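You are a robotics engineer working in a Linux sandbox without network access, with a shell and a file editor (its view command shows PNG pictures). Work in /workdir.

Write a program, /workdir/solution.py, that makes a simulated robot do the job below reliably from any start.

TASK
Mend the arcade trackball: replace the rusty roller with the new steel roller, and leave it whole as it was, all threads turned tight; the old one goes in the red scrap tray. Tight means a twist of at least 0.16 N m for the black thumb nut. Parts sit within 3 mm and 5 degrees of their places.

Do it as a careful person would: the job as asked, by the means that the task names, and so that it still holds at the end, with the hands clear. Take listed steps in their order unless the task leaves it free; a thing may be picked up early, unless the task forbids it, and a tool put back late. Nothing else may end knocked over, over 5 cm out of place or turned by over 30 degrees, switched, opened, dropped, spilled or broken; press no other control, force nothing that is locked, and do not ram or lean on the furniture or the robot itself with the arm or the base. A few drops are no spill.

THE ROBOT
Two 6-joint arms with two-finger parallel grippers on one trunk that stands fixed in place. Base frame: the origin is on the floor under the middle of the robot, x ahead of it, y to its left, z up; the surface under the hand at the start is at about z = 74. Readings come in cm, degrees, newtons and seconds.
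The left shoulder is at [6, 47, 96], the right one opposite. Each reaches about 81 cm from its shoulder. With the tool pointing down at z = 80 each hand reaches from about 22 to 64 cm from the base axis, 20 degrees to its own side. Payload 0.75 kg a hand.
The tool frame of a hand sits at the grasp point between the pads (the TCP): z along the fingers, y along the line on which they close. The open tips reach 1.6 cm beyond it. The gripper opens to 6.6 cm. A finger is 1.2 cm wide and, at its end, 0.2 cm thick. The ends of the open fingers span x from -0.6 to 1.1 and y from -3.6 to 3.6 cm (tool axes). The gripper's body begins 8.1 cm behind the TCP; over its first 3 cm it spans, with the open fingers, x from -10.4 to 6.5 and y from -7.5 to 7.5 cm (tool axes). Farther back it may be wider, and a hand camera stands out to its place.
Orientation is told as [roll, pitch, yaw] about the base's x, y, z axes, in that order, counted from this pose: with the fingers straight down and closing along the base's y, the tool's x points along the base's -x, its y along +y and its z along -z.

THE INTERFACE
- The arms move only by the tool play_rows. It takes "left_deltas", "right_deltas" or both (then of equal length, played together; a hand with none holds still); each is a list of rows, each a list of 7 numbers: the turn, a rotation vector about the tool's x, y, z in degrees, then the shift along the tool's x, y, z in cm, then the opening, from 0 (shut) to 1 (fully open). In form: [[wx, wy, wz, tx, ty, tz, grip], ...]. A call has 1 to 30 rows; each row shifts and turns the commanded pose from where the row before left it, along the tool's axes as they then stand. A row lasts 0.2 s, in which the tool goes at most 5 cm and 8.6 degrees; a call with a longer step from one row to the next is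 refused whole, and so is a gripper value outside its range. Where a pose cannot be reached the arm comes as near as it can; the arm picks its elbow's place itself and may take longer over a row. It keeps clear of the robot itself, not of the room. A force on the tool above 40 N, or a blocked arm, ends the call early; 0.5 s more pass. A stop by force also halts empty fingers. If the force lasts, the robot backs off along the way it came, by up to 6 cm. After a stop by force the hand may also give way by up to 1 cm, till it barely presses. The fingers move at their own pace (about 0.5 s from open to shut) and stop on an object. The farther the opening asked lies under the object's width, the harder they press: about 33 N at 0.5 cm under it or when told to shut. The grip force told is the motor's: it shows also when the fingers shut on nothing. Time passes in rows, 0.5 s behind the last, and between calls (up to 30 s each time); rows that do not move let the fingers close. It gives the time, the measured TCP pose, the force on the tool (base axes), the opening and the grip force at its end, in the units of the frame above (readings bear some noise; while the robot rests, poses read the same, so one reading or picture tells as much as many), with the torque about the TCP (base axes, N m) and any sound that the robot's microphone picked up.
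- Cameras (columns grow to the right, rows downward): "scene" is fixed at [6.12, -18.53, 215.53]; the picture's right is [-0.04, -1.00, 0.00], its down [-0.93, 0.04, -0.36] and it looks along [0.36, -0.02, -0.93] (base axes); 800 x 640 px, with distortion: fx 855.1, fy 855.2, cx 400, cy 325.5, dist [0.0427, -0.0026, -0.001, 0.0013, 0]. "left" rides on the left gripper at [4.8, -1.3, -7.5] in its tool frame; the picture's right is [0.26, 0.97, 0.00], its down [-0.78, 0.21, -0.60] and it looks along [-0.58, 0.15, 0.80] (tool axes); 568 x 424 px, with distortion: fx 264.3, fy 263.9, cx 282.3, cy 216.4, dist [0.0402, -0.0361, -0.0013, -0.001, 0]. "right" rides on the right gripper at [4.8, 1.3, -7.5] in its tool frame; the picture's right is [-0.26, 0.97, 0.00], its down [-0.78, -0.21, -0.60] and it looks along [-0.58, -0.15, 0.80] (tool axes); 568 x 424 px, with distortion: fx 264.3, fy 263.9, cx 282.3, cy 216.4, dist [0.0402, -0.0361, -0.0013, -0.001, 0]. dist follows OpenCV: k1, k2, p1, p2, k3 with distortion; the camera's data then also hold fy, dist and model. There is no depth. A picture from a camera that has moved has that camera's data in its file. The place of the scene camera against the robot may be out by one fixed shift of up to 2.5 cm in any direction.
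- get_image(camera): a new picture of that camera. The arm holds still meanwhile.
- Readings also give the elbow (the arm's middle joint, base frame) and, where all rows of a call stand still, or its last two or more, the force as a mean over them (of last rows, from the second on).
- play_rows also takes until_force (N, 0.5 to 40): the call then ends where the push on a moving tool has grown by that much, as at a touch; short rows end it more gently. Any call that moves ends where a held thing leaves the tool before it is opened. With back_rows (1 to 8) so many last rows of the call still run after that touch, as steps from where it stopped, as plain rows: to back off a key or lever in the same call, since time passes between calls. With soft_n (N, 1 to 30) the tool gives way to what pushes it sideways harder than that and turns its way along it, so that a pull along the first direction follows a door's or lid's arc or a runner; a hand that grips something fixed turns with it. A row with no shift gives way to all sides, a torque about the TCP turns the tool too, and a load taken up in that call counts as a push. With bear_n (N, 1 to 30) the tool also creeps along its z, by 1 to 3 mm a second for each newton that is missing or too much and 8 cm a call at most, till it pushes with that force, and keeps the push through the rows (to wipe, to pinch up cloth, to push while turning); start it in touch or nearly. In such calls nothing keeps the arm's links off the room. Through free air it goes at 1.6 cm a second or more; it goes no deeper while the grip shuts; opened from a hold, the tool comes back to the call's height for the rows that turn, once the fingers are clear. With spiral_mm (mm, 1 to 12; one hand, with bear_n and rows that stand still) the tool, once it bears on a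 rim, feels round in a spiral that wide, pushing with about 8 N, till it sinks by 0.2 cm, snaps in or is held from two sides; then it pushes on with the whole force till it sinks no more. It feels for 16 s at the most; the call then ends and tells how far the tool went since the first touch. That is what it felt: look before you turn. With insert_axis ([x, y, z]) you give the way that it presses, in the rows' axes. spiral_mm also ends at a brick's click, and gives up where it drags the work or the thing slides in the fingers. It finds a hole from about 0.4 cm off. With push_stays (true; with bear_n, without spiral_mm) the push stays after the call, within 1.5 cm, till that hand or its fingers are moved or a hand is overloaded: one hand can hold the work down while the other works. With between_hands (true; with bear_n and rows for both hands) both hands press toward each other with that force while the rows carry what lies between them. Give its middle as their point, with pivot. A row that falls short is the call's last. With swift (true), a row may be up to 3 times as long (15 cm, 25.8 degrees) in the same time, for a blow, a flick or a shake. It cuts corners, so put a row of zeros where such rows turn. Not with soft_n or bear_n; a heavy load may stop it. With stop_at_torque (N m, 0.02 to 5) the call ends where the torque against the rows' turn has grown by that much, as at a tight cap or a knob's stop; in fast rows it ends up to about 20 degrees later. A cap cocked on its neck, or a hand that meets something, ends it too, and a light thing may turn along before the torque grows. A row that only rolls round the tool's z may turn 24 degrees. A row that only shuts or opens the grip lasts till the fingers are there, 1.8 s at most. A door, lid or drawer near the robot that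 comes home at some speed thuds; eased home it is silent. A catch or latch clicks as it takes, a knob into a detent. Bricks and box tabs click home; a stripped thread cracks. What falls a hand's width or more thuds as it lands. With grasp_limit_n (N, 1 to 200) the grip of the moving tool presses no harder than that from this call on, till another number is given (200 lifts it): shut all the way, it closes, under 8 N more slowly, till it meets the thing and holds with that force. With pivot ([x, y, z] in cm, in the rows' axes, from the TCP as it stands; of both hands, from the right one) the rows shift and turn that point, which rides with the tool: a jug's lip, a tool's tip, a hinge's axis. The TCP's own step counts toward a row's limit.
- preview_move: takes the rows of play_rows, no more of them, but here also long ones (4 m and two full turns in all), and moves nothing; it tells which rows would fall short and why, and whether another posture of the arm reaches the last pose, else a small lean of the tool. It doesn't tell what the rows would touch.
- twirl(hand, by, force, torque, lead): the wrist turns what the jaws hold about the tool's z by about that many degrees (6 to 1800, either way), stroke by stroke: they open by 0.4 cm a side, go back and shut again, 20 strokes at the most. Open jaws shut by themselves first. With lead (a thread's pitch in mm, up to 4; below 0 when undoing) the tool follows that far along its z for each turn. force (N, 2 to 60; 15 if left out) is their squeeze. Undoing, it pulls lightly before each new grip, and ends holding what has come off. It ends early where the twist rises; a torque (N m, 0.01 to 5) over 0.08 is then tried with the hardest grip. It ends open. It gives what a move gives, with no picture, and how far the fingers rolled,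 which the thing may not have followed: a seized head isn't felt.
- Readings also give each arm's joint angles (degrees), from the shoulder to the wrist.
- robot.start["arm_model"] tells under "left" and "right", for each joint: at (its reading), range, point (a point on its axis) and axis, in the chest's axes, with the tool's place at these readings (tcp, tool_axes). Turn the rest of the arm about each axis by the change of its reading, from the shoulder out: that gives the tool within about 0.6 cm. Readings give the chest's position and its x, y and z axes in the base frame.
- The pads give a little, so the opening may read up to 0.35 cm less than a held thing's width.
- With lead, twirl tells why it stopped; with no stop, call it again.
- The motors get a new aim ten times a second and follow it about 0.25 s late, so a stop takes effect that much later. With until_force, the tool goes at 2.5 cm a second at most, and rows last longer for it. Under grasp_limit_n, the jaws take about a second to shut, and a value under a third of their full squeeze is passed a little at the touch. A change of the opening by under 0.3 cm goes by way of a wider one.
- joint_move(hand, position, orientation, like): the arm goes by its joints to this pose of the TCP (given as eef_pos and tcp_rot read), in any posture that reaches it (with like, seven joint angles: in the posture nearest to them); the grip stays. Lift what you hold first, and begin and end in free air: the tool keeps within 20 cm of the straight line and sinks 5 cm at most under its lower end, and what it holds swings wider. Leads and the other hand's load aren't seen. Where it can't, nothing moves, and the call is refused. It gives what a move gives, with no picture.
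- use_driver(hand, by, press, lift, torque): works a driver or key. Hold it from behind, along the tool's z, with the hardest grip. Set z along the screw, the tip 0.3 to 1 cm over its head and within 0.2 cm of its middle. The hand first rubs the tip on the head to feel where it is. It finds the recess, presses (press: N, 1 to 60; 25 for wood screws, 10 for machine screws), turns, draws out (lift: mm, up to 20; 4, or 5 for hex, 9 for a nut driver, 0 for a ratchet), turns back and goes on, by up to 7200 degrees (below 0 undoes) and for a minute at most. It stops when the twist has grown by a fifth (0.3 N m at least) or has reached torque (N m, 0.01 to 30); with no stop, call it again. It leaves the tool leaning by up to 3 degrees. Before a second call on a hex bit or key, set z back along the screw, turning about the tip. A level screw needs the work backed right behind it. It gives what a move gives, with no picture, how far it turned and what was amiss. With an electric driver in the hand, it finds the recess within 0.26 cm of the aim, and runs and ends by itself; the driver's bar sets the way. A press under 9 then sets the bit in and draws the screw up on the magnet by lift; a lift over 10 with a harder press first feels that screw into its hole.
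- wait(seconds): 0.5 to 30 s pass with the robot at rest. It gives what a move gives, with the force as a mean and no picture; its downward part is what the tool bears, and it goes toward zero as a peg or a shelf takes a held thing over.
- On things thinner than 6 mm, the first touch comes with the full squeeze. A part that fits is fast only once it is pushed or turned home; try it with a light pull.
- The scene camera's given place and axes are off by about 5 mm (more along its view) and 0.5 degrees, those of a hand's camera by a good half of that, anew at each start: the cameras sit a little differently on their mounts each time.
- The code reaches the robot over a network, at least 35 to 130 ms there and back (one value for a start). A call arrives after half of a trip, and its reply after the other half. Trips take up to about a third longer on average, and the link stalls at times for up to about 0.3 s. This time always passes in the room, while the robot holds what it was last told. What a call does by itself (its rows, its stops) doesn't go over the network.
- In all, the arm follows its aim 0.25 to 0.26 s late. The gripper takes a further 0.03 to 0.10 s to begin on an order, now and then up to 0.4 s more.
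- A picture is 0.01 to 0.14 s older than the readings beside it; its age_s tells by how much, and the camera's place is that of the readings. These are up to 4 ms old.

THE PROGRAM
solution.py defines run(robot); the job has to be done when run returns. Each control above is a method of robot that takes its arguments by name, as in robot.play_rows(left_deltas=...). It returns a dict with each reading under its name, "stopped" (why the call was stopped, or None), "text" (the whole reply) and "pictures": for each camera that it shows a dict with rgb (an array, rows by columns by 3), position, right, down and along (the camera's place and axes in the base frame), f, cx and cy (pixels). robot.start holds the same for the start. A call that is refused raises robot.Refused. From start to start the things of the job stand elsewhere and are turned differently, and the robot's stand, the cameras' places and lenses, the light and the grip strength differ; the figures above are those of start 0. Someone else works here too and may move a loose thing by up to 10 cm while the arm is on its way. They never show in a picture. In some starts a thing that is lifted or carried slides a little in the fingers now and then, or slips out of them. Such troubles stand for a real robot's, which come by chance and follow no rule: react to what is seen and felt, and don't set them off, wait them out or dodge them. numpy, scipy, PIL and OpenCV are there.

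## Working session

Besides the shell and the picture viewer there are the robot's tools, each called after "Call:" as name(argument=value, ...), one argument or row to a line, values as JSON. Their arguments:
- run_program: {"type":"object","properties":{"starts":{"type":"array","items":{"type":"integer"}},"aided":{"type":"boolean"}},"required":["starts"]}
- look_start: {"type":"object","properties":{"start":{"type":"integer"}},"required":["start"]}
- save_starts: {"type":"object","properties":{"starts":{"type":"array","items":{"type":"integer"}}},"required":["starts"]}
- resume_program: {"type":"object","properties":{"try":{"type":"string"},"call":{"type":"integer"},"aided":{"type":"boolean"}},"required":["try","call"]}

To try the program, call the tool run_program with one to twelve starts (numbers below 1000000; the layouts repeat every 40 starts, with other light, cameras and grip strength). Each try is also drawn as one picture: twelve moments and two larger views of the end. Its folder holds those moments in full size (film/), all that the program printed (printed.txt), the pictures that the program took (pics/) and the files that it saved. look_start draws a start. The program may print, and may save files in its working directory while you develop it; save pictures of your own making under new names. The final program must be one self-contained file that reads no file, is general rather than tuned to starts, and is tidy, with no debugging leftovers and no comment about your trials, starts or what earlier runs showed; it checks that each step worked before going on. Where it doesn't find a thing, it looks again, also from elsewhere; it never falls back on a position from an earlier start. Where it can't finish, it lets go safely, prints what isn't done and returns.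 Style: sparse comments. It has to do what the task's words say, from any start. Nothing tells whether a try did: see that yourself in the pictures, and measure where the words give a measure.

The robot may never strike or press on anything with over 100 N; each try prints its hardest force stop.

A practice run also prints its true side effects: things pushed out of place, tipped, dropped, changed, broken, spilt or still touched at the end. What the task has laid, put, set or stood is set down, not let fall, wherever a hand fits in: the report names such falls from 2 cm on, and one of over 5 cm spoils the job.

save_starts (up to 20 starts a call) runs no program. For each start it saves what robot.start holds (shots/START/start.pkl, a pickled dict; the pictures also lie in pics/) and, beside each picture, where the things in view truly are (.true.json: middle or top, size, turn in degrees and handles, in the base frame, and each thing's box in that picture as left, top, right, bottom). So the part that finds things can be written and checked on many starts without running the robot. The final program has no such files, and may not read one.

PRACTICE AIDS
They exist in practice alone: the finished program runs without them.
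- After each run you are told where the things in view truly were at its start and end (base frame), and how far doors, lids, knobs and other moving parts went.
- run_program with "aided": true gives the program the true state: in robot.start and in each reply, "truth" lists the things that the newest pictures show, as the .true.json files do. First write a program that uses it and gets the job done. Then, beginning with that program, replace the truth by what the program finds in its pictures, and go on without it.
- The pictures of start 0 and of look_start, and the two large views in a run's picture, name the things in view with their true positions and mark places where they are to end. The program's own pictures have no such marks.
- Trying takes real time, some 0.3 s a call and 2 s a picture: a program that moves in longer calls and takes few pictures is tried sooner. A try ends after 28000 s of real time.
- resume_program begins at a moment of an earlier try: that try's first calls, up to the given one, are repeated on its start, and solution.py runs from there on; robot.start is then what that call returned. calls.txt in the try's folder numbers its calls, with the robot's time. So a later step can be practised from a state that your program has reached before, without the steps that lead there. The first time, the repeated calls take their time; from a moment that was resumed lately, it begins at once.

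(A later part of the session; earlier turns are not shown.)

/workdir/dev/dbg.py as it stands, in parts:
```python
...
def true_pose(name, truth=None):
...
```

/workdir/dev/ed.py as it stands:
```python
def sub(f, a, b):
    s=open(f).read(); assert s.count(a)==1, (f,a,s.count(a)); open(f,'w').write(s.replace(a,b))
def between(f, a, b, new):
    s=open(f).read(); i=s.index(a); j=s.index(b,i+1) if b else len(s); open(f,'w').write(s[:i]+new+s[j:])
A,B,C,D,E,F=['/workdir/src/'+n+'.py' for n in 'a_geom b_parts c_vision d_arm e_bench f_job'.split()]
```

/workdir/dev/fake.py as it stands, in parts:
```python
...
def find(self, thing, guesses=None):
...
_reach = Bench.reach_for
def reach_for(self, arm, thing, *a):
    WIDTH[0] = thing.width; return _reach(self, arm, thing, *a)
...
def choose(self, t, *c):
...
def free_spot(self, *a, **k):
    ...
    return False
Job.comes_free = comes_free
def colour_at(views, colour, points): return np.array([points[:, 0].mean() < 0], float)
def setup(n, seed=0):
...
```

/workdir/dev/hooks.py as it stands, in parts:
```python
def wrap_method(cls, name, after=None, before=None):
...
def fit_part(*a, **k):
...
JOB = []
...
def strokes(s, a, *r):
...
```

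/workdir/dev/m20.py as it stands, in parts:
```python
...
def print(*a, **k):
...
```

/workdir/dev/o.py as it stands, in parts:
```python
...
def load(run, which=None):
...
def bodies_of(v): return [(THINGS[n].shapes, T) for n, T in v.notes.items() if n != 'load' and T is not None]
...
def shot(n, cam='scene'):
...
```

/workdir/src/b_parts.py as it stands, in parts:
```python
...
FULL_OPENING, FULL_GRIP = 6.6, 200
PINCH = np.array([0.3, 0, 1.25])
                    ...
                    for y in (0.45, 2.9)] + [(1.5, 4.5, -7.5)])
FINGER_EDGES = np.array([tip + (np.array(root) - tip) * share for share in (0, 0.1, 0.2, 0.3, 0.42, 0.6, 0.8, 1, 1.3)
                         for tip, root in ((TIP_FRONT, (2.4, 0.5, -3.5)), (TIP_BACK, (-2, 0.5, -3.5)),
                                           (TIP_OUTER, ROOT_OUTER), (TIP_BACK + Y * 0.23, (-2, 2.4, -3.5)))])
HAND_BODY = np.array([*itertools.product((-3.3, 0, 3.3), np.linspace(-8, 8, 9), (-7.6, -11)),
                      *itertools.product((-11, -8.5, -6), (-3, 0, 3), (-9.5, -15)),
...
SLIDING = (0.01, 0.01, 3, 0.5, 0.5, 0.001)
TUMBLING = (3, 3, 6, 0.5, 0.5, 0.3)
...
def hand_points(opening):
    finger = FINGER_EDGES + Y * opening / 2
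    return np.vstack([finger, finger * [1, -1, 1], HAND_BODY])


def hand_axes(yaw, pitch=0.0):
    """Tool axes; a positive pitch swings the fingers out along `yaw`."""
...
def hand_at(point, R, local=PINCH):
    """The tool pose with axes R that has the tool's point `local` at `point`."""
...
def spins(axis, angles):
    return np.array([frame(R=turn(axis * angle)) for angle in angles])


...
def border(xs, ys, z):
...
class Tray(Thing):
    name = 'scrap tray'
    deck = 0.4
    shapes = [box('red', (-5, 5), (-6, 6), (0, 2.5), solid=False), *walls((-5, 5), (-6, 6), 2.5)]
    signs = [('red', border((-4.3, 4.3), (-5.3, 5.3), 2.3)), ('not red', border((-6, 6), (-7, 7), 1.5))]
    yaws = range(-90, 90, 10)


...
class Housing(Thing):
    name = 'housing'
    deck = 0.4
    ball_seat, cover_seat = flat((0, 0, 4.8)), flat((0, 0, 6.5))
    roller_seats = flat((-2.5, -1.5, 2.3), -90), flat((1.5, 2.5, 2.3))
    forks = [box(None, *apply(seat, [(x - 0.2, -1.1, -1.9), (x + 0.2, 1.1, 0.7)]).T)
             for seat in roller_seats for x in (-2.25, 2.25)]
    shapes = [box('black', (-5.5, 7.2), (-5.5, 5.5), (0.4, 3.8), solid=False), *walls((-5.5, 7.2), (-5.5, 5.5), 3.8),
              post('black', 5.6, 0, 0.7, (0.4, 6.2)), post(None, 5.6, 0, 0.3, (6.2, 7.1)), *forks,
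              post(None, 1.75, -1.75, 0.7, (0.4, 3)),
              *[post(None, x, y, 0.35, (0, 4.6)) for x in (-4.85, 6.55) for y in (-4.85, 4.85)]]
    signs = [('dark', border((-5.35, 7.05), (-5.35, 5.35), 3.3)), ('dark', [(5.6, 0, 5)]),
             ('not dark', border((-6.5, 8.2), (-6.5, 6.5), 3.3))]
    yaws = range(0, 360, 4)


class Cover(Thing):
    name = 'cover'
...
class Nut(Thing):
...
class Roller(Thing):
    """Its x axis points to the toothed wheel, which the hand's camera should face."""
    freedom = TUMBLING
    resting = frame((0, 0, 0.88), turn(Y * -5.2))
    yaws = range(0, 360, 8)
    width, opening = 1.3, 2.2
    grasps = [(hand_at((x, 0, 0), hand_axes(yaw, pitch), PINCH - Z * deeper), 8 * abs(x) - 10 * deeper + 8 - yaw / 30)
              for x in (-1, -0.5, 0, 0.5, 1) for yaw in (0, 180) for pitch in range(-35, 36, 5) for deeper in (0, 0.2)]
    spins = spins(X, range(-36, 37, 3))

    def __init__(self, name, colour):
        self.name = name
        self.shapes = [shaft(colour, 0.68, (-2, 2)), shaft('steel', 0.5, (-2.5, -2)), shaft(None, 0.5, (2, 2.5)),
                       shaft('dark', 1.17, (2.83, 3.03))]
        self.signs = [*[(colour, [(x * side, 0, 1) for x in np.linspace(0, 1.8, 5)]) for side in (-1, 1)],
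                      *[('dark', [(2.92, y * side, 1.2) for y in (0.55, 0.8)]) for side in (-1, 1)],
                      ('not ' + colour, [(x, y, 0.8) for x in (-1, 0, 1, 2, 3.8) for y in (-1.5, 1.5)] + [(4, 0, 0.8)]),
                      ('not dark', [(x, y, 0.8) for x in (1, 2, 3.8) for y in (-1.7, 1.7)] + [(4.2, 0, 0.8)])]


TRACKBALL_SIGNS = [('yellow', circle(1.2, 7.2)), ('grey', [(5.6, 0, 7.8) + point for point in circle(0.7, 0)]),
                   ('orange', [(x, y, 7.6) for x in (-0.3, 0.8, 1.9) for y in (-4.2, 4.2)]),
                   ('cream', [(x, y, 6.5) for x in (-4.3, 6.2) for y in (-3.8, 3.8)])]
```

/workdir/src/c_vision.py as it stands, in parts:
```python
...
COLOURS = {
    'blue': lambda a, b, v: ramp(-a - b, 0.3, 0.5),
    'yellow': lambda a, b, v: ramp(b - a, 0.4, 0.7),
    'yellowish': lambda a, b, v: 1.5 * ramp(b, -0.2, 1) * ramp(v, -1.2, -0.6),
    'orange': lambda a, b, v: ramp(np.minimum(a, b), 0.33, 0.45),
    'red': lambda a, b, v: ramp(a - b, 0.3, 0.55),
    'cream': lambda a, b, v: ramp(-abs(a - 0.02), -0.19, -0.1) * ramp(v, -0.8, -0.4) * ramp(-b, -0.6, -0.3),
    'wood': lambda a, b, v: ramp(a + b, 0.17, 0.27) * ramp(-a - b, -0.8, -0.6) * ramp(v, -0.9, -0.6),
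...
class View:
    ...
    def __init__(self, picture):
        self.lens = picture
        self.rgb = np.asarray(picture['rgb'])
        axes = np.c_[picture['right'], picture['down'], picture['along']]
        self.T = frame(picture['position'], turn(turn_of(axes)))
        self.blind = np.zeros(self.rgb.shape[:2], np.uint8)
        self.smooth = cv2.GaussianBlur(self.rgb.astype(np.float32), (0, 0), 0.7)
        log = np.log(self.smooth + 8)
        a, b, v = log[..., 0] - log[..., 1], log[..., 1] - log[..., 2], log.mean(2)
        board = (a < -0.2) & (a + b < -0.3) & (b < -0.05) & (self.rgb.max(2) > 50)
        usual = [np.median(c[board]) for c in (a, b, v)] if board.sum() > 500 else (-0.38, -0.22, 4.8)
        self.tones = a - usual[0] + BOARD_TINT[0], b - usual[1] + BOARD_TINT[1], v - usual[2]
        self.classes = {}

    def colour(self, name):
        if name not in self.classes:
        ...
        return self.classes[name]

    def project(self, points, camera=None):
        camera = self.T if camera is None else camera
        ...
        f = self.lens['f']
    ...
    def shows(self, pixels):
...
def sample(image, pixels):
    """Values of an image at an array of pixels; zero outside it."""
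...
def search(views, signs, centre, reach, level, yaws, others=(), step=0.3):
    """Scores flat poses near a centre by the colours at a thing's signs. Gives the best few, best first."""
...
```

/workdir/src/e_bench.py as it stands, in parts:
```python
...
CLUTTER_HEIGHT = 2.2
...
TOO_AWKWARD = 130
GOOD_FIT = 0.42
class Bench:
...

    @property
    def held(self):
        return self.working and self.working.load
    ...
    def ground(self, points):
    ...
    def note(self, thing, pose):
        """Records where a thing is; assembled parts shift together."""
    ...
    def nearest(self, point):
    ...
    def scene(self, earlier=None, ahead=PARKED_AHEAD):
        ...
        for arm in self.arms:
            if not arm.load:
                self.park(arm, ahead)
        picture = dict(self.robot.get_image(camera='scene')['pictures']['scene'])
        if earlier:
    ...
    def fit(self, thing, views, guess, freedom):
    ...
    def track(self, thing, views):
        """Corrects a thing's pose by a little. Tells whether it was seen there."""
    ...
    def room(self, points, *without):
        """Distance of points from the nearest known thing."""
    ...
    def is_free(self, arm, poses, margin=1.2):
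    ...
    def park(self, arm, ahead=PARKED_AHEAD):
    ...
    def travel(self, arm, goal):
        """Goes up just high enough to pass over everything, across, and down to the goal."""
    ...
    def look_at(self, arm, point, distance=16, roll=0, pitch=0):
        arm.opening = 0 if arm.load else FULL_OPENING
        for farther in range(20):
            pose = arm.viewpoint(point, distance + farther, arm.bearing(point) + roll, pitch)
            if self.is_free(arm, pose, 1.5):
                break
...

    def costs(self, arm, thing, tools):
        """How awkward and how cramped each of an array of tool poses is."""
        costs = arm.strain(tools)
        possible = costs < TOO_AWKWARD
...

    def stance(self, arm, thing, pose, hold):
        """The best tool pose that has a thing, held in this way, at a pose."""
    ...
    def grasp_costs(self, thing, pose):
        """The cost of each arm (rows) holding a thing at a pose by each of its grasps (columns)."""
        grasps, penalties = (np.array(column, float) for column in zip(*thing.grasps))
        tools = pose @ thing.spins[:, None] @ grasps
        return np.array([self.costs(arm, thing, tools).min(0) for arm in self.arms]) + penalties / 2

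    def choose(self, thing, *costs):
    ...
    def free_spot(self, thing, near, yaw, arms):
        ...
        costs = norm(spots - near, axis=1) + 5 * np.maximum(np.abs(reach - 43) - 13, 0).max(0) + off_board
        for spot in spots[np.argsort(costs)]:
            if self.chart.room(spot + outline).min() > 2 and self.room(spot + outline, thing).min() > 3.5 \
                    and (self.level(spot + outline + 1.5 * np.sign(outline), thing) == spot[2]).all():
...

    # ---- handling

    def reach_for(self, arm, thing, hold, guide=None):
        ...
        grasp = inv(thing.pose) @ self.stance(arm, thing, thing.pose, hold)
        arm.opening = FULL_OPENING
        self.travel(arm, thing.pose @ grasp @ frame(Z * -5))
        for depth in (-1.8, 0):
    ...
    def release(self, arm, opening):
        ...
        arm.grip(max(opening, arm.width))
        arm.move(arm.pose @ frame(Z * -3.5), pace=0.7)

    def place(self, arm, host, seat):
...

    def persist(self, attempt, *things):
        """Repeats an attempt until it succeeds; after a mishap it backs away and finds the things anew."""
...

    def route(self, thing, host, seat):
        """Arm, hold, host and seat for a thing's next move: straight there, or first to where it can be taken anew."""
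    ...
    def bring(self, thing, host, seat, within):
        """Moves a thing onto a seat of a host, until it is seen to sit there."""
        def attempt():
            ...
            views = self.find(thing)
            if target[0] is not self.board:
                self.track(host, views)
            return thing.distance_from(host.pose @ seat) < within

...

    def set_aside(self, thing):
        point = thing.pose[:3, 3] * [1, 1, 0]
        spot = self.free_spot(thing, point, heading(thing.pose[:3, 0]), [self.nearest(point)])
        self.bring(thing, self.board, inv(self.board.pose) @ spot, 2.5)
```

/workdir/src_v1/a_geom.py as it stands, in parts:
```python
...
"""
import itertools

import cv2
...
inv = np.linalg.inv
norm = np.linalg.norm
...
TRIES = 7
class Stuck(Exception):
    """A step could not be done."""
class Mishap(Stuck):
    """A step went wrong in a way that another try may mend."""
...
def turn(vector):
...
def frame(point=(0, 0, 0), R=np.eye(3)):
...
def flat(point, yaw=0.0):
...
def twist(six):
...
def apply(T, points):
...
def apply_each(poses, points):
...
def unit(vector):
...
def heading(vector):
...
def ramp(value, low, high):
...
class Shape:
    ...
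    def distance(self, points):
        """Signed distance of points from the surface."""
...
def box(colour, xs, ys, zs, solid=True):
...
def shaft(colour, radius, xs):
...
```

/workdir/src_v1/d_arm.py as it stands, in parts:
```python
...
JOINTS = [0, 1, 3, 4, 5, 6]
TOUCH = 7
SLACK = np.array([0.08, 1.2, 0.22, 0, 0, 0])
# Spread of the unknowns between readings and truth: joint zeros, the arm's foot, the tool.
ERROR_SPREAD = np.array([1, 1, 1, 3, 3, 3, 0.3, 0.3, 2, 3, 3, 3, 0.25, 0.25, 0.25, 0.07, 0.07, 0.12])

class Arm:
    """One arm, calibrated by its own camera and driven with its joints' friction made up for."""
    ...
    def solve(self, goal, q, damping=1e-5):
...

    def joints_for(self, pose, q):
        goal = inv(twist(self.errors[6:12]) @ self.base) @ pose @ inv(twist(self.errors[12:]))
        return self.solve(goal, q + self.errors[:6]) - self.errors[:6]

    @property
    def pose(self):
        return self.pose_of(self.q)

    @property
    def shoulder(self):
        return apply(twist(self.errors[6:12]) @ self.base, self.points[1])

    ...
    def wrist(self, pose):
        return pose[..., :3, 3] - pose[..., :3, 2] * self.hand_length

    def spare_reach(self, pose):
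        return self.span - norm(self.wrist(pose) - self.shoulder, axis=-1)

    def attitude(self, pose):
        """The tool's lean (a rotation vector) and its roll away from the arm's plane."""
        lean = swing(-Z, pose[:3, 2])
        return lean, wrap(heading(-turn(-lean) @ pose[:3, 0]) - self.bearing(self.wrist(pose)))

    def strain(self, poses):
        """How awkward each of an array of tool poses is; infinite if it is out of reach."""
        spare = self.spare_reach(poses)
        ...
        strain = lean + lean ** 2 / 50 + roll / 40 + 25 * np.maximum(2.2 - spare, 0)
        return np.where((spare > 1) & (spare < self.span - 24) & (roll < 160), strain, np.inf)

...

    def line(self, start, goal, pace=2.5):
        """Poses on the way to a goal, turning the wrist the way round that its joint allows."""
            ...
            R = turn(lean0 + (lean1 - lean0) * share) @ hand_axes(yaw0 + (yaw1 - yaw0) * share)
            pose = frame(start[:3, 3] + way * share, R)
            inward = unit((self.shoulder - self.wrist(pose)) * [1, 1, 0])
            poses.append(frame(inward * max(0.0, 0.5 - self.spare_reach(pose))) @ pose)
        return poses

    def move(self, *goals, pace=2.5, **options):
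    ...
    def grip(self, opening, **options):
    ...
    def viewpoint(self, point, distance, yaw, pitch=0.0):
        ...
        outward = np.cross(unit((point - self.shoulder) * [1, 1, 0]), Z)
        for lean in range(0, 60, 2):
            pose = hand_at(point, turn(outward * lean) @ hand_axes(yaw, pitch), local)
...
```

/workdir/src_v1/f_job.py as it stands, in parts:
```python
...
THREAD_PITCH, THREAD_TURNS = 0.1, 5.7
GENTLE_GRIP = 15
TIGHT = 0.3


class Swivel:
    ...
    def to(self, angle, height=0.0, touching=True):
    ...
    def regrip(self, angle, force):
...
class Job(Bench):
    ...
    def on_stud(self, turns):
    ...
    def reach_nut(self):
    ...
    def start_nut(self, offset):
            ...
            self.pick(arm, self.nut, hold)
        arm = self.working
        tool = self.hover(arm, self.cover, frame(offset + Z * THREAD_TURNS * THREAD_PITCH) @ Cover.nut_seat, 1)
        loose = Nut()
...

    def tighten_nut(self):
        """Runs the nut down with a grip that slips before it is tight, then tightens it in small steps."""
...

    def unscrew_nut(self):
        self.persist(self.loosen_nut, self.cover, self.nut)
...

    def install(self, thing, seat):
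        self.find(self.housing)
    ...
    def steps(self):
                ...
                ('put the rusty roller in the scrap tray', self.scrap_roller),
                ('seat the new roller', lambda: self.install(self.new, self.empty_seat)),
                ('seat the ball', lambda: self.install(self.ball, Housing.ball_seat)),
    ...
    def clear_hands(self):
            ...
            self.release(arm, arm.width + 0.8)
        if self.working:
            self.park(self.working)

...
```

```bash
cd /workdir; cat > /tmp/a.py <<'EOF'
exec(open('/workdir/dev/o.py').read())
runs = sorted(r.split('/')[-1] for r in glob.glob('runs/03[28]_*') if '72' not in r)
old = COLOURS['cream']
cands = dict(old=old, p15=lambda a, b, v: ramp(-abs(a + b - .1), -.65, 0) * ramp(v, -0.8, -0.4),
  p3=lambda a, b, v: ramp(-abs(a + b - .09), -.45, -.1) * ramp(v, -0.8, -0.4))
res = {k: [] for k in cands}
for run in runs:
    ab = []
    for v in load(run, lambda i, d: d['tag'].endswith('cover') and 'hover' not in d['tag'] or 'nut' in d['tag'] and i % 6 == 0):
        T = true_pose('cover', v.truth)
        px = v.project(apply(T, border((-5.2, 6.9), (-5.2, 5.2), 0))); px = px[v.shows(px)]
        if len(px) < 8: continue
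        ab.append(np.median(sample(v.tones[0] + v.tones[1], px)))
        for k, f in cands.items():
            COLOURS['cream'] = f; v.classes.clear()
            P, s = fit_part([v], Cover.shapes, T @ flat((.15, -.15, 0), 1), SLIDING, bodies_of(v), (14, 8, 5, 3, 2))
            res[k].append((s, norm((P - T)[:2, 3])))
    print(run, np.percentile(ab, [0, 20, 50, 80, 100]))
for k, r in res.items(): print(k, np.percentile(np.array(r)[:, 0], [0, 2, 10, 50]), np.percentile(np.array(r)[:, 1], [50, 90, 100]))
EOF
python3 /tmp/a.py
```

```text
032_start0 [0.08 0.09 0.09 0.13 0.14]
032_start37 [0.07 0.08 0.09 0.11 0.14]
032_start5 [0.07 0.08 0.1  0.12 0.14]
032_start8 [0.07 0.08 0.09 0.1  0.13]
038_start13 [0.07 0.08 0.09 0.11 0.14]
038_start22 [0.08 0.09 0.1  0.11 0.15]
038_start23 [0.08 0.09 0.1  0.11 0.14]
038_start36 [0.07 0.08 0.09 0.1  0.14]
038_start38 [0.08 0.09 0.11 0.12 0.15]
038_start58 [0.08 0.09 0.1  0.11 0.14]
038_start60 [0.07 0.09 0.1  0.13 0.14]
old [0.44 0.58 0.74 0.89] [0.04 0.09 0.28]
p15 [0.6  0.69 0.83 0.92] [0.04 0.09 0.28]
p3 [0.59 0.68 0.83 0.91] [0.04 0.09 0.28]
```

```bash
cd /workdir; rm -rf src_v2; cp -r src src_v2; cat > /tmp/e.py <<'EOF'
exec(open('/workdir/dev/ed.py').read())
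sub(A, 'import itertools\n', 'import functools\nimport itertools\n')
# vision
sub(C, "lambda a, b, v: ramp(-abs(a - 0.02), -0.19, -0.1) * ramp(v, -0.8, -0.4) * ramp(-b, -0.6, -0.3),", "lambda a, b, v: ramp(-abs(a + b - 0.1), -0.42, -0.09) * ramp(v, -0.8, -0.4),")
sub(C, "        self.classes = {}\n", "")
between(C, "    def colour(self, name):", "    def project(", '''    @functools.lru_cache(maxsize=24)
    def colour(self, name):
        return 1 - self.colour(name[4:]) if name.startswith('not ') else COLOURS[name](*self.tones).astype(np.float32)

''')
# parts
between(B, "FINGER_EDGES =", "HAND_BODY =", '''FINGER_SKIN = np.array([(x, y, 1.62 - 5.12 * share) for share in (0, 0.1, 0.2, 0.3, 0.42, 0.55, 0.7, 0.85, 1, 1.15, 1.3)
                        for y, front in ((0, 1.5), (0.12 + 1.1 * share, 1.3), (0.24 + 2.17 * share, 1.05))
                        for x in np.linspace(-0.08 - 1.92 * share, 0.87 + front * share, int(2.5 + 4 * share))])
''')
sub(B, "finger = FINGER_EDGES + Y", "finger = FINGER_SKIN + Y")
sub(B, "box('red', (-5, 5), (-6, 6), (0, 2.5), solid=False)", "box('red', (-4.98, 4.98), (-5.98, 5.98), (0, 2.45), solid=False)")
# arm
sub(D, "TOUCH = 7\n", "TOUCH = 7\n# The hand must stay ahead of, or above, this edge of the room that the robot's stand needs.\nSTAND_FRONT, STAND_TOP = 25, 91\n")
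between(D, "    def joints_for(", "    @property\n    def pose(", '''    def joints_for(self, pose, q):
        return self.solve(inv(self.foot) @ pose @ inv(twist(self.errors[12:])), q + self.errors[:6]) - self.errors[:6]

    @property
    def foot(self):
        return twist(self.errors[6:12]) @ self.base

''')
sub(D, "apply(twist(self.errors[6:12]) @ self.base, self.points[1])", "apply(self.foot, self.points[1])")
between(D, "    def spare_reach(", "    def attitude(", '''    def spare_reach(self, pose):
        """How much farther the wrist could go; low down, the shoulder meets its stop before the arm is straight."""
        way = self.wrist(pose) - self.shoulder
        return self.span - norm(way, axis=-1) - 0.18 * np.maximum(2 - way[..., 2], 0)

    def clears_stand(self, points, margin=0):
        points = apply(inv(self.foot), points)
        return (points[..., 0] > STAND_FRONT + margin) | (points[..., 2] > STAND_TOP)

''')
sub(D, "        return np.where((spare > 1) & (spare < self.span - 24) & (roll < 160), strain, np.inf)",
 "        within = (spare > 1) & (spare < self.span - 24) & (roll < 160) & self.clears_stand(poses[..., :3, 3])\n        return np.where(within, strain, np.inf)")
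sub(D, '''            pose = frame(start[:3, 3] + way * share, R)
            inward = unit((self.shoulder - self.wrist(pose)) * [1, 1, 0])
            poses.append(frame(inward * max(0.0, 0.5 - self.spare_reach(pose))) @ pose)
''', '''            poses.append(self.drawn_in(frame(start[:3, 3] + way * share, R), 0.7))
''')
sub(D, "    def line(self,", '''    def drawn_in(self, pose, spare):
        inward = unit((self.shoulder - self.wrist(pose)) * [1, 1, 0])
        return frame(inward * max(0.0, 1.1 * (spare - self.spare_reach(pose)))) @ pose

    def line(self,''')
sub(D, "for lean in range(0, 60, 2):", "for lean in range(0, 42, 2):")
sub(D, '''                break
        return pose

    def fit_mount''', '''                break
        return self.drawn_in(pose, 1.5)

    def fit_mount''')
# bench
sub(E, "if self.is_free(arm, pose, 1.5):", "if self.is_free(arm, pose, 1.5) and arm.clears_stand(pose[:3, 3], -2):")
sub(E, "        arm.opening = 0 if arm.load else FULL_OPENING\n", "        arm.opening = FULL_OPENING\n")
sub(E, '''            if not arm.load:
                self.park(arm, ahead)
''', '''            self.park(arm, ahead)
''')
between(E, "        costs = arm.strain(tools)", "    def stance(", '''        def least_room(tools):
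            points = apply_each(tools, hand_points(thing.opening))
            height = points[..., 2] - self.ground(points)
            unknown = np.maximum(self.chart.room(points), height - CLUTTER_HEIGHT)
            return np.min([self.room(points, thing), height + 0.15, unknown], axis=(0, 2))

        costs = arm.strain(tools)
        possible = costs < TOO_AWKWARD
        if possible.any():
            costs[possible] += 150 * np.maximum(0.35 - least_room(tools[possible]), 0)
        return costs

''')
sub(E, '''        tools = pose @ thing.spins[:, None] @ grasps
        return np.array([self.costs(arm, thing, tools).min(0) for arm in self.arms]) + penalties / 2
''', '''        costs = [[self.costs(arm, thing, pose @ spin @ grasps) for arm in self.arms] for spin in thing.spins]
        return np.min(costs, axis=0) + penalties / 2
''')
sub(E, "        for spot in spots[np.argsort(costs)]:\n", "        for spot in spots[np.argsort(costs + 500 * ~arms[0].clears_stand(spots, 3))]:\n")
sub(E, "    def reach_for(self", '''    def standoff(self, pose, depth):
        """A tool pose drawn back along the fingers by a depth, or until they have room to open."""
        fingers = np.vstack([hand_points(opening) for opening in np.linspace(0, FULL_OPENING, 5)])
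        while depth < 12 and self.room(apply(pose, fingers - Z * depth)).min() < 0.8:
            depth += 0.5
        return pose @ frame(Z * -depth)

    def reach_for(self''')
sub(E, "self.travel(arm, thing.pose @ grasp @ frame(Z * -5))", "self.travel(arm, self.standoff(thing.pose @ grasp, 5))")
sub(E, "arm.move(arm.pose @ frame(Z * -3.5), pace=0.7)", "arm.move(self.standoff(arm.pose, 3.5), pace=0.7)")
between(E, "    def persist(", "    def route(", '''    def let_go(self):
        """Empties the working hand: a load is set down at a free place."""
        arm = self.working
        if self.held:
            self.place(arm, self.board, self.spare_seat(self.held))
        elif arm and arm.opening < FULL_OPENING:
            self.release(arm, arm.width + 0.8)

    def persist(self, attempt, *things):
        """Repeats an attempt until it succeeds; after a mishap it lets go and finds the things anew."""
        upset = False
        for _ in range(TRIES):
            try:
                if upset:
                    self.let_go()
                    for thing in things:
                        if thing is not self.board:
                            self.find(thing)
                upset = False
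                if attempt():
                    return
            except Mishap as mishap:
                print(f'Trying again, because {mishap}.')
                upset = True
        raise Stuck(f'{TRIES} tries with the {things[-1].name} failed')

''')
between(E, "    def set_aside(", None, '''    def set_aside(self, thing):
        self.bring(thing, self.board, self.spare_seat(thing), 2.5)
''')
sub(E, "    # ---- handling\n", '''    def spare_seat(self, thing):
        point = thing.pose[:3, 3] * [1, 1, 0]
        return inv(self.board.pose) @ self.free_spot(thing, point, heading(thing.pose[:3, 0]), [self.nearest(point)])

    # ---- handling
''')
between(F, "        arm = self.working\n        if arm and arm.load:", "        if self.working:\n            self.park", "        self.let_go()\n")
EOF
python3 /tmp/e.py; head -30 dev/ts.py; time python3 dev/fake.py 0 36 13 22 10 38 23 30 33
```

```text
import sys; sys.path.insert(0,'/workdir')
from solution import *
import json
for k in range(0,40):
    d=pickle.load(open(f'/workdir/shots/{k}/start.pkl','rb'))
    view=View(d['pictures']['scene']); score,T=find_trackball(view,74.8)
    T, share = fit_part([view], WHOLE, T, (.4, .4, 4, 2, 2, 2), (10, 6, 4, 3, 2))
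    b=[t for t in json.load(open(f'/workdir/shots/{k}/pics/000_scene.true.json'))['things'] if 'yellow' in t['name']][0]['centre']
    print(k,round(score,2),round(share,2),gap(T,flat(np.array(b)-Z*4.8)),end='\n' if k%2 else '   '); LOG.clear()
36 (11,7,0.9,y-108) @6,-11 @9,-30 cover:r1/0 ball:r0/0 @-11,9 rusty:r1/7 rusty:l4/3 @-11,9 new:r111/33 new:r7/1 ball:r0/0 cover:r0/1 nut:r6/6 (6, 1, 5) 2753
13 (8,10,0.9,y-92) @6,-11 @9,-30 cover:r1/0 ball:r0/0 @-11,9 rusty:r1/7 rusty:l4/3 @-11,9 new:l55/24 new:r7/1 ball:r0/0 cover:r0/1 nut:r6/6 (7, 1, 5) 2836
22 (12,-1,0.9,y-94) @6,-11 @9,-30 cover:r1/0 ball:r0/0 @-11,9 rusty:r1/7 rusty:l4/3 @-11,9 new:r30/18 new:r7/1 ball:r0/0 cover:r0/1 nut:r6/6 (8, 1, 5) 2758
10 (14,5,0.9,y-131) @12,-3 @0,15 cover:r1/1 ball:r0/0 @-11,24 rusty:r1/7 rusty:l4/4 new:r19/17 ball:r0/0 cover:r1/1 nut:r0/0 (7, 1, 5) 2696
38 (4,-22,0.9,y158) @5,-11 @-17,0 cover:r1/1 @6,-24 new:r1/1 ball:r4/2 @-17,13 rusty:r14/14 rusty:l4/3 new:r7/1 ball:r2/4 cover:r1/1 nut:r18/18 (7, 1, 4) 2785
23 (1,-24,0.9,y-77) @4,-11 @-17,0 cover:r1/1 ball:r4/4 @-22,13 rusty:r1/6 rusty:l4/3 new:r8/1 ball:r4/4 cover:r1/1 nut:r21/21 (7, 1, 4) 2625
30 (13,-8,0.9,y109) @6,-11 @9,-30 cover:r1/0 ball:r0/0 @-11,9 rusty:r1/7 rusty:l4/3 new:r16/2 ball:r0/0 cover:r0/1 nut:r6/6 (9, 1, 5) 2644
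33 (-6,-24,0.9,y-57) @5,-11 @9,-30 cover:r1/0 ball:r4/2 @-11,4 rusty:r1/7 rusty:l4/3 new:r69/12 ball:r2/4 cover:r0/1 nut:r18/18 (10, 1, 3) 2708
real	3m35.758s
user	5m10.327s
sys	0m0.352s
```

```bash
cd /workdir; cat > /tmp/a.py <<'EOF'
import sys
__name__ = 'x'
exec(open('/workdir/dev/fake.py').read())
for n in (36, 13, 33, 28, 5):
    J = setup(n); J.cover.pose = J.ball.pose = J.nut.pose = None
    th = J.new
    G = [(x, yaw, pitch, deeper) for x in (-1.5, -1, -0.5, 0, 0.5, 1, 1.5) for yaw in (0, 180) for pitch in range(-50, 51, 5) for deeper in (-.1, 0, .2)]
    grasps = np.array([hand_at((x, 0, 0), hand_axes(yaw, pitch), PINCH - Z * deeper) for x, yaw, pitch, deeper in G])
    for arm in J.arms:
        res = []
        for s in range(-51, 52, 3):
            tools = th.pose @ frame(R=turn(X * s)) @ grasps
            c = J.costs(arm, th, tools); st = arm.strain(tools)
            res += [(c[i], st[i], s, G[i]) for i in np.argsort(c)[:2] if c[i] < 999]
        print(n, arm.side, *['%.0f/%.0f s%d %s' % r for r in sorted(res)[:4]], sep=' | ')
EOF
python3 /tmp/a.py
```

```text
36 | right | 93/50 s6 (1.5, 180, 35, -0.1) | 93/56 s6 (1.5, 180, 30, -0.1) | 94/46 s9 (1.5, 180, 30, 0) | 96/45 s9 (1.5, 180, 30, -0.1)
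36 | left | 130/130 s36 (0.5, 180, -35, 0) | 130/130 s39 (-1.5, 0, 40, -0.1) | 131/131 s36 (1, 0, 35, 0) | 131/131 s51 (1.5, 0, 0, 0.2)
13 | right | 50/43 s21 (1.5, 180, 20, -0.1) | 54/54 s18 (1.5, 180, 20, -0.1) | 55/50 s24 (1.5, 0, -15, -0.1) | 56/56 s18 (1, 0, -20, -0.1)
13 | left | 38/38 s12 (0, 180, -15, -0.1) | 38/37 s9 (-1, 180, -15, -0.1) | 38/38 s18 (1, 180, -10, -0.1) | 39/36 s15 (0, 180, -10, -0.1)
33 | right | 29/17 s6 (-1.5, 0, 5, -0.1) | 30/9 s-3 (-1.5, 0, 0, -0.1) | 30/11 s-6 (-1.5, 0, 0, -0.1) | 30/15 s-3 (-1.5, 0, 5, -0.1)
33 | left
28 | right | 30/17 s-12 (-1.5, 180, 0, -0.1) | 31/20 s-15 (-1.5, 180, 5, -0.1) | 32/22 s-12 (-1.5, 180, -5, -0.1) | 32/8 s-6 (-1.5, 180, 5, -0.1)
28 | left
5 | right | 0/0 s0 (1.5, 180, 5, -0.1) | 0/0 s0 (1.5, 180, 5, 0) | 3/3 s-3 (1.5, 180, 5, -0.1) | 3/3 s-3 (1.5, 180, 5, 0)
5 | left
```

```bash
cd /workdir; cat > /tmp/e.py <<'EOF'
exec(open('/workdir/dev/ed.py').read())
sub(B, '''    grasps = [(hand_at((x, 0, 0), hand_axes(yaw, pitch), PINCH - Z * deeper), 8 * abs(x) - 10 * deeper + 8 - yaw / 30)
              for x in (-1, -0.5, 0, 0.5, 1) for yaw in (0, 180) for pitch in range(-35, 36, 5) for deeper in (0, 0.2)]
''', '''    grasps = [(hand_at((x, 0, 0), hand_axes(yaw, pitch), PINCH - Z * deeper), 8 * abs(x) - 10 * deeper + 8 - yaw / 30)
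              for x in (-1, -0.5, 0, 0.5, 1) for yaw in (0, 180) for pitch in range(-35, 36, 5) for deeper in (0, 0.2)]
    wheel = shaft('dark', 1.17, (2.83, 3.03))
''')
sub(B, '''shaft(None, 0.5, (2, 2.5)),
                       shaft('dark', 1.17, (2.83, 3.03))]
''', '''shaft(None, 0.5, (2, 2.5)), self.wheel]
        self.grasps = [(tool, penalty) for tool, penalty in self.grasps
                       if self.wheel.distance(apply(tool, hand_points(self.width))).min() > 0.25]
''')
sub(B, '''             ('not dark', border((-6.5, 8.2), (-6.5, 6.5), 3.3))]
    yaws = range(0, 360, 4)
''', '''             ('not dark', border((-6.5, 8.2), (-6.5, 6.5), 3.3))]
    yaws = range(0, 360, 4)
    width, opening = 0.3, 1.6
    grasps = [(hand_at((-5.35, 0, 3.2), hand_axes(yaw, pitch)), 0) for yaw in (-90, 90) for pitch in range(-20, 21, 4)]
''')
sub(E, "    def costs(self, arm, thing, tools):", "    def costs(self, arm, thing, tools, limit=TOO_AWKWARD):")
sub(E, "possible = costs < TOO_AWKWARD", "possible = costs < limit")
sub(E, '''        costs = [[self.costs(arm, thing, pose @ spin @ grasps) for arm in self.arms] for spin in thing.spins]
        return np.min(costs, axis=0) + penalties / 2
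''', '''        costs = np.full((len(self.arms), len(grasps)), float(TOO_AWKWARD))
        for (arm, best), spin in itertools.product(zip(self.arms, costs), thing.spins):
            best[:] = np.minimum(best, self.costs(arm, thing, pose @ spin @ grasps, best))
        return costs + penalties / 2
''')
sub(B, "for angle in angles])", "for angle in sorted(angles, key=abs)])")
sub(F, "    def install(self", '''    def make_room(self):
        """Draws the open housing a little away from the new roller if it is in the hand's way."""
        pose, shift = self.housing.pose, frame(self.housing.pose[:3, 0] * -1.8)
        costs = []
        for place in (shift @ pose, pose):
            self.note(self.housing, place)
            costs.append(self.grasp_costs(self.new, self.new.pose).min())
        if costs[0] < costs[1] - 25 and norm(pose[:2, 3]) < 1:
            arm, hold = self.choose(self.housing, self.grasp_costs(self.housing, pose))
            self.reach_for(arm, self.housing, hold)
            arm.grip(0, grasp_limit_n=FULL_GRIP)
            arm.move(shift @ arm.pose, pace=0.2)
            self.release(arm, Housing.opening)
            self.note(self.housing, shift @ self.housing.pose)
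        return True

    def seat_roller(self):
        self.persist(self.make_room, self.housing)
        self.install(self.new, self.empty_seat)

    def install(self''')
sub(F, "lambda: self.install(self.new, self.empty_seat))", "self.seat_roller)")
EOF
python3 /tmp/e.py; export OMP_NUM_THREADS=1 OPENBLAS_NUM_THREADS=1; time (python3 dev/fake.py 0 36 13 22 10 & python3 dev/fake.py 0 38 23 30 33; wait)
```

```text
38 (4,-22,0.9,y158) @5,-11 @-17,0 cover:r1/1 @6,-24 new:r1/1 ball:r4/2 @-17,13 rusty:r14/14 rusty:l4/3 new:r7/1 ball:r2/4 cover:r1/1 nut:r18/18 (7, 1, 4) 2785
36 (11,7,0.9,y-108) @6,-11 @9,-30 cover:r1/0 ball:r0/0 @-11,9 rusty:r1/7 rusty:l4/3 housing:r1 @-12,9 new:r66/47 new:r7/23 ball:r0/0 cover:r0/1 nut:r3/0 (5, 1, 5) 2923
23 (1,-24,0.9,y-77) @4,-11 @-17,0 cover:r1/1 ball:r4/4 @-22,13 rusty:r1/6 rusty:l4/3 new:r8/1 ball:r4/4 cover:r1/1 nut:r21/21 (7, 1, 4) 2625
13 (8,10,0.9,y-92) @6,-11 @9,-30 cover:r1/0 ball:r0/0 @-11,9 rusty:r1/7 rusty:l4/3 @-11,9 new:l55/24 new:r7/1 ball:r0/0 cover:r0/1 nut:r6/6 (7, 1, 5) 2836
30 (13,-8,0.9,y109) @6,-11 @9,-30 cover:r1/0 ball:r0/0 @-11,9 rusty:r1/7 rusty:l4/3 new:r16/2 ball:r0/0 cover:r0/1 nut:r6/6 (9, 1, 5) 2644
22 (12,-1,0.9,y-94) @6,-11 @9,-30 cover:r1/0 ball:r0/0 @-11,9 rusty:r1/7 rusty:l4/3 @-11,9 new:r30/18 new:r7/1 ball:r0/0 cover:r0/1 nut:r6/6 (8, 1, 5) 2758
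33 (-6,-24,0.9,y-57) @5,-11 @9,-30 cover:r1/0 ball:r4/2 @-11,4 rusty:r1/7 rusty:l4/3 new:r69/12 ball:r2/4 cover:r0/1 nut:r18/18 (10, 1, 3) 2708
10 (14,5,0.9,y-131) @12,-3 @0,15 cover:r1/1 ball:r0/0 @-11,24 rusty:r1/7 rusty:l4/4 new:r19/17 ball:r0/0 cover:r1/1 nut:r0/0 (7, 1, 5) 2696
real	1m10.275s
user	2m5.869s
sys	0m0.403s
```

```bash
cd /workdir; for f in runs/038_start{13,23,60,36}/printed.txt runs/032_start{5,8}/printed.txt; do echo $f; grep twist $f | tail -6 | cut -c1-150; done
```

```text
runs/038_start13/printed.txt
918   twist 4 6 1 3 turns 2.48 Fz 0.4 nut[ 0.05 -0.02  0.19] y9 t0 cover[-1.    0.15 -0.09]
958   twist -3 9 2 4 turns 1.46 Fz -4.9 nut[ 0.05 -0.02  0.09] y8 t0 cover[-1.    0.15 -0.19]
994   twist 1 0 5 8 turns 0.43 Fz 0.3 nut[0.05 0.15 0.09] y7 t0 cover[-3.    0.15 -0.36]
1042   twist 4 20 21 14 turns -0.26 Fz 2.8 nut[-0.04  0.03 -0.01] y-116 t0 cover[-4.    0.25 -0.34]
1071   twist 26 34 turns -0.26 Fz 0.8 nut[-0.04  0.03 -0.01] y-119 t0 cover[-4.    0.25 -0.34]
1093   twist 15 17 29 39 turns -0.26 Fz 2.4 nut[-0.04  0.03 -0.01] y-122 t0 cover[-4.    0.25 -0.34]
runs/038_start23/printed.txt
902   twist 2 3 1 -3 2 5 turns 3.37 Fz -0.9 nut[-0.04  0.03  0.29] y46 t0 cover[-4.   -0.05 -0.34]
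951   twist 6 4 6 -2 2 -1 turns 2.29 Fz -0.2 nut[-0.03  0.01  0.19] y20 t0 cover[-5.   -0.05 -0.43]
997   twist 3 2 4 2 4 4 turns 1.20 Fz 6.1 nut[-0.03 -0.07  0.09] y2 t0 cover[-4.   -0.05 -0.44]
1046   twist 3 4 0 3 1 2 turns 0.08 Fz 6.5 nut[-0.03  0.01 -0.01] y-36 t0 cover[-5.   -0.05 -0.53]
1076   twist 8 6 14 16 12 19 28 33 turns 0.08 Fz 4.2 nut[-0.03  0.01 -0.01] y-68 t0 cover[-5.   -0.05 -0.53]
1097   twist 30 turns 0.08 Fz 0.0 nut[-0.03  0.01 -0.01] y-70 t0 cover[-5.   -0.05 -0.53]
runs/038_start60/printed.txt
1001   twist 4 6 3 6 4 -1 turns 2.51 Fz -6.5 nut[ 0.06 -0.05  0.29] y82 t1 cover[-3.    0.45 -0.26]
1053   twist 5 -1 2 2 -1 4 turns 1.50 Fz -5.9 nut[0.07 0.02 0.29] y83 t2 cover[-5.    0.45 -0.53]
1102   twist 8 5 6 0 1 3 turns 0.49 Fz -4.3 nut[-0.01 -0.11  0.09] y91 t1 cover[-6.    0.75 -0.61]
1148   twist 0 3 9 3 11 7 turns -0.56 Fz -2.2 nut[ 0.09  0.07 -0.01] y-114 t0 cover[-8.    0.76 -0.78]
1167   twist 21 32 turns -0.56 Fz -3.2 nut[ 0.09  0.07 -0.01] y-116 t0 cover[-8.    0.76 -0.78]
1193   twist 15 28 28 44 turns -0.56 Fz 1.7 nut[ 0.09  0.07 -0.01] y-122 t0 cover[-8.    0.76 -0.78]
runs/038_start36/printed.txt
911   twist 4 3 -2 turns 3.28 Fz 0.2 nut[0.05 0.02 0.29] y43 t0 cover[ 1.   -1.45 -0.31]
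945   twist 3 4 4 turns 2.28 Fz 5.6 nut[0.05 0.02 0.19] y44 t0 cover[ 1.   -1.45 -0.31]
982   twist 5 3 2 turns 1.28 Fz 6.7 nut[0.05 0.   0.09] y46 t0 cover[ 0.   -1.45 -0.3 ]
1017   twist 3 5 4 turns 0.28 Fz -0.2 nut[-0.05  0.   -0.01] y51 t0 cover[ 0.   -1.35 -0.3 ]
1060   twist 3 0 2 6 6 7 8 14 18 20 23 30 turns 0.28 Fz 0.6 nut[-0.05  0.   -0.01] y4 t0 cover[ 0.   -1.35 -0.3 ]
1089   twist 32 turns 0.28 Fz 2.7 nut[-0.05  0.   -0.01] y2 t0 cover[ 0.   -1.35 -0.3 ]
runs/032_start5/printed.txt
968   twist 6 3 -2 3 0 -1 turns 3.30 Fz 0.4 nut[0.06 0.04 0.29] y87 t0 cover[-4.    0.35 -0.54]
1021   twist 4 4 -5 5 -1 0 turns 2.18 Fz -0.3 nut[-0.02 -0.09  0.19] y48 t0 cover[-5.    0.45 -0.63]
1074   twist 3 7 1 -2 3 -1 turns 1.06 Fz 0.5 nut[-0.02 -0.01  0.09] y12 t0 cover[-6.    0.55 -0.81]
1121   twist 5 4 0 3 2 turns 0.09 Fz 2.2 nut[ 0.09 -0.01 -0.01] y20 t0 cover[-7.    0.46 -0.9 ]
1155   twist 3 1 8 9 13 16 8 18 9 20 28 30 turns 0.09 Fz 4.8 nut[ 0.09 -0.01 -0.01] y-11 t0 cover[-7.    0.46 -0.9 ]
1186   twist 11 11 30 turns 0.09 Fz -2.5 nut[ 0.09 -0.01 -0.01] y-12 t0 cover[-7.    0.46 -0.9 ]
runs/032_start8/printed.txt
845   twist 5 4 5 turns 3.17 Fz 3.5 nut[ 0.05 -0.08  0.29] y14 t0 cover[ 1.    0.35 -0.01]
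881   twist 3 3 4 turns 2.00 Fz 0.3 nut[-0.05  0.02  0.19] y-45 t0 cover[ 1.    0.45 -0.11]
911   twist 3 7 5 turns 0.83 Fz 0.7 nut[-0.05  0.02  0.09] y-98 t0 cover[ 1.    0.45 -0.11]
945   twist 7 22 21 turns 0.00 Fz 1.8 nut[-0.05  0.02 -0.01] y10 t0 cover[ 1.    0.45 -0.11]
965   twist 33 turns 0.00 Fz 3.0 nut[-0.05  0.02 -0.01] y8 t0 cover[ 1.    0.45 -0.11]
985   twist 34 turns 0.00 Fz -2.9 nut[-0.05  0.02 -0.01] y6 t0 cover[ 1.    0.45 -0.11]
```

```bash
cd /workdir; cat > /tmp/e.py <<'EOF'
exec(open('/workdir/dev/ed.py').read())
sub(F, "norm(pose[:2, 3]) < 1:", "norm((shift @ pose)[:2, 3]) < 3:")
sub(F, "TIGHT = 0.3\n", "# Twists (N m) that prove the nut tight despite the joints' friction: at a peak, or kept up while something slips.\nPEAK_TWIST, STEADY_TWIST = 0.32, 0.24\n")
between(F, "    def tighten_nut(", "    def unscrew_nut(", '''    def wrench(self):
        """Turns the nut on in small steps with the hardest grip. Tells whether it has come tight."""
        hand, twists, tight = self.reach_nut(), [0] * 6, False
        hand.regrip(min(hand.limit, 30), FULL_GRIP)
        while not tight and hand.angle > -hand.limit:
            hand.to(hand.angle - 4)
            twists = [*twists[1:], hand.arm.torque]
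            tight = twists[-1] >= PEAK_TWIST or np.mean(twists) >= STEADY_TWIST
        self.release(hand.arm, Nut.opening)
        return tight

    def tighten_nut(self):
        """Runs the nut down with a grip that slips before it is tight, tightens it and sees if it is down."""
        while self.turns > 0.3:
            for hand in self.strokes(-1):
                if hand.arm.torque > PEAK_TWIST / 2 and self.turns < 1:
                    self.turns = 0
        if not any(self.wrench() and self.wrench() for _ in range(20)):
            raise Stuck('the thumb nut does not come tight')
        pose, share = self.fit(self.nut, self.find(self.cover), self.on_stud(0), TUMBLING)
        if share < GOOD_FIT:
            raise Mishap('the thumb nut is not where it was')
        self.turns = (pose - self.on_stud(0))[2, 3] / THREAD_PITCH
        return self.turns < 3

''')
sub(E, '''            if target[0] is not self.board:
                self.track(host, views)
''', '''            if target[0] is self.tray:
                self.find(host)
            elif target[0] is self.housing:
                self.track(host, views)
''')
EOF
python3 /tmp/e.py; cat > dev/drop.py <<'EOF'

import resource
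DROP = dict(armed=None, done=set(), rng=None, rows=0)
def key(): return (JOB[0].held.name, len([n for n in DONE]))
DONE = []
def arm_drop(job, arm, *a):
    if DROP['rng'] is None: DROP['rng'] = np.random.default_rng(int(abs(job.right.errors[3]) * 1000) + SALT)
    k = key()
    if k not in DROP['done'] and DROP['rng'].random() < CHANCE.get(k[0], 0):
        DROP['armed'] = 'early' if DROP['rng'].random() < EARLY else 'late'
    DROP['done'].add(k)
wrap_method(Bench, 'hover', None, arm_drop)
_drive = Arm.drive
def drive(self, path, *a, **k):
    if not (DROP['armed'] and self.load and len(path) > 3):
        return _drive(self, path, *a, **k)
    when, DROP['armed'] = DROP['armed'], None
    i = int(DROP['rng'].integers(0, 3) if when == 'early' else DROP['rng'].integers(3, len(path)))
    thing, self.load = self.load, None
    play, tail, grip = self.robot.r.play_rows, len(path[i:i + 2]) + 1, min((self.width + .6) / 6.6, 1)
    if i > 26: _drive(self, path[:i - 8]); path = path[i - 8:]; i = 8
    def dropping(**k):
        for row in k[self.side + '_deltas'][-tail:]: row[6] = grip
        self.robot.n += 1
        return play(**k)
    self.robot.play_rows = dropping
    _drive(self, path[:i + 2])
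    del self.robot.play_rows
    _drive(self, [], rest=3)
    thing.pose = self.pose @ self.hold
    print('  ! DROP', when, thing.name, thing.pose[:3, 3])
    snapshot(JOB[0], len(DONE) + 10)
    raise Mishap(f'the {thing.name} was dropped')
Arm.drive = drive
_snap = snapshot
def snapshot(job, k):
    if k < 10: DONE.append(k); P('rss', resource.getrusage(0).ru_maxrss // 1000)
    _snap(job, k)
EOF
cat dev/m20.py dev/drop.py > dev/m22.py; cat >> dev/m22.py <<'EOF'
SALT, EARLY = 1, 1.0
CHANCE = {'thumb nut': 1, 'cover': 1, 'ball': 1, 'rusty roller': 1, 'new roller': 1}
EOF
sed -i 's/^Job.comes_free = comes_free/Job.comes_free = comes_free\nBench.fit = lambda s, t, v, g, f: (g, 1)/' dev/fake.py
export OMP_NUM_THREADS=1 OPENBLAS_NUM_THREADS=1; python3 dev/fake.py 0 6 &
cat > dev/ts2.py <<'EOF'
exec(open('/workdir/dev/o.py').read())
out = []
for n in range(0, 120, 2):
    v = shot(n)
    score, pose = search([v], TRACKBALL_SIGNS, (45, 0), 45, lambda _: 74.8, range(0, 360, 6), step=0.4)[0]
    pose, share = fit_part([v], Cover.shapes, pose @ Housing.cover_seat, SLIDING, reaches=(8, 5, 3, 2))
    out.append((round(share, 2), round(score, 2), n, round(norm(pose[:2, 3] - v.origin[:2]), 1), round(heading(pose[:3, 0]))))
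print(*[' '.join(map(str, o)) for o in sorted(out)], sep=' | ')
EOF
python3 dev/ts2.py; wait; python3 dev/mk.py m22
```

```text
0.24 0.45 42 2.5 11 | 0.28 0.34 58 2.2 10 | 0.3 0.45 52 1.7 6 | 0.35 0.18 64 1.5 -4 | 0.38 0.43 10 3.2 5 | 0.42 0.14 50 1.6 -6 | 0.48 0.42 4 2.0 0 | 0.53 0.36 102 2.7 0 | 0.61 0.97 6 1.5 0 | 0.65 0.43 88 2.0 0 | 0.65 0.85 30 2.9 0 | 0.66 0.81 72 4.8 -2 | 0.68 0.29 110 3.0 0 | 0.68 0.59 96 1.2 0 | 0.68 0.75 62 1.0 -1 | 0.69 0.61 112 2.8 0 | 0.7 0.48 46 1.7 0 | 0.7 0.78 8 2.6 0 | 0.71 0.74 34 1.8 1 | 0.72 0.38 32 1.5 0 | 0.72 0.72 0 2.6 0 | 0.73 0.43 18 0.9 0 | 0.74 0.38 78 2.2 0 | 0.74 0.79 94 1.7 0 | 0.75 0.3 100 1.5 0 | 0.75 0.97 84 2.6 0 | 0.78 0.5 22 1.9 0 | 0.78 0.88 68 1.7 0 | 0.79 0.58 76 2.5 0 | 0.79 0.6 44 2.3 0 | 0.8 0.42 26 2.9 0 | 0.8 0.68 118 1.6 0 | 0.8 0.89 74 3.1 0 | 0.81 0.92 54 1.0 0 | 0.83 0.68 36 1.6 0 | 0.84 0.61 56 2.2 0 | 0.84 0.97 80 2.6 0 | 0.84 0.97 98 1.8 0 | 0.85 0.71 16 1.5 0 | 0.85 0.89 92 1.5 0 | 0.86 0.38 104 1.3 -1 | 0.86 0.89 12 2.8 0 | 0.86 0.97 40 1.9 0 | 0.87 0.53 114 3.1 0 | 0.87 0.54 106 2.0 0 | 0.88 0.49 24 2.1 0 | 0.88 0.65 108 0.9 0 | 0.89 0.48 66 1.4 0 | 0.91 0.69 38 2.3 -1 | 0.91 0.97 20 2.3 0 | 0.91 0.97 60 3.5 -1 | 0.92 0.96 70 2.4 0 | 0.92 0.97 48 2.0 0 | 0.93 0.95 86 2.0 0 | 0.93 0.97 28 2.1 0 | 0.93 0.97 116 1.5 0 | 0.94 0.31 90 1.4 0 | 0.94 0.83 2 1.5 0 | 0.94 0.97 82 0.9 0 | 0.96 0.97 14 2.6 0
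6 (-5,-12,0.9,y95) @9,-10 @9,-30 cover:r1/0 ball:r0/0 @-11,14 rusty:r1/7 rusty:l4/3 new:r11/2 ball:r0/0 cover:r0/1 nut:r0/0 (10, 1, 4) 2779
```

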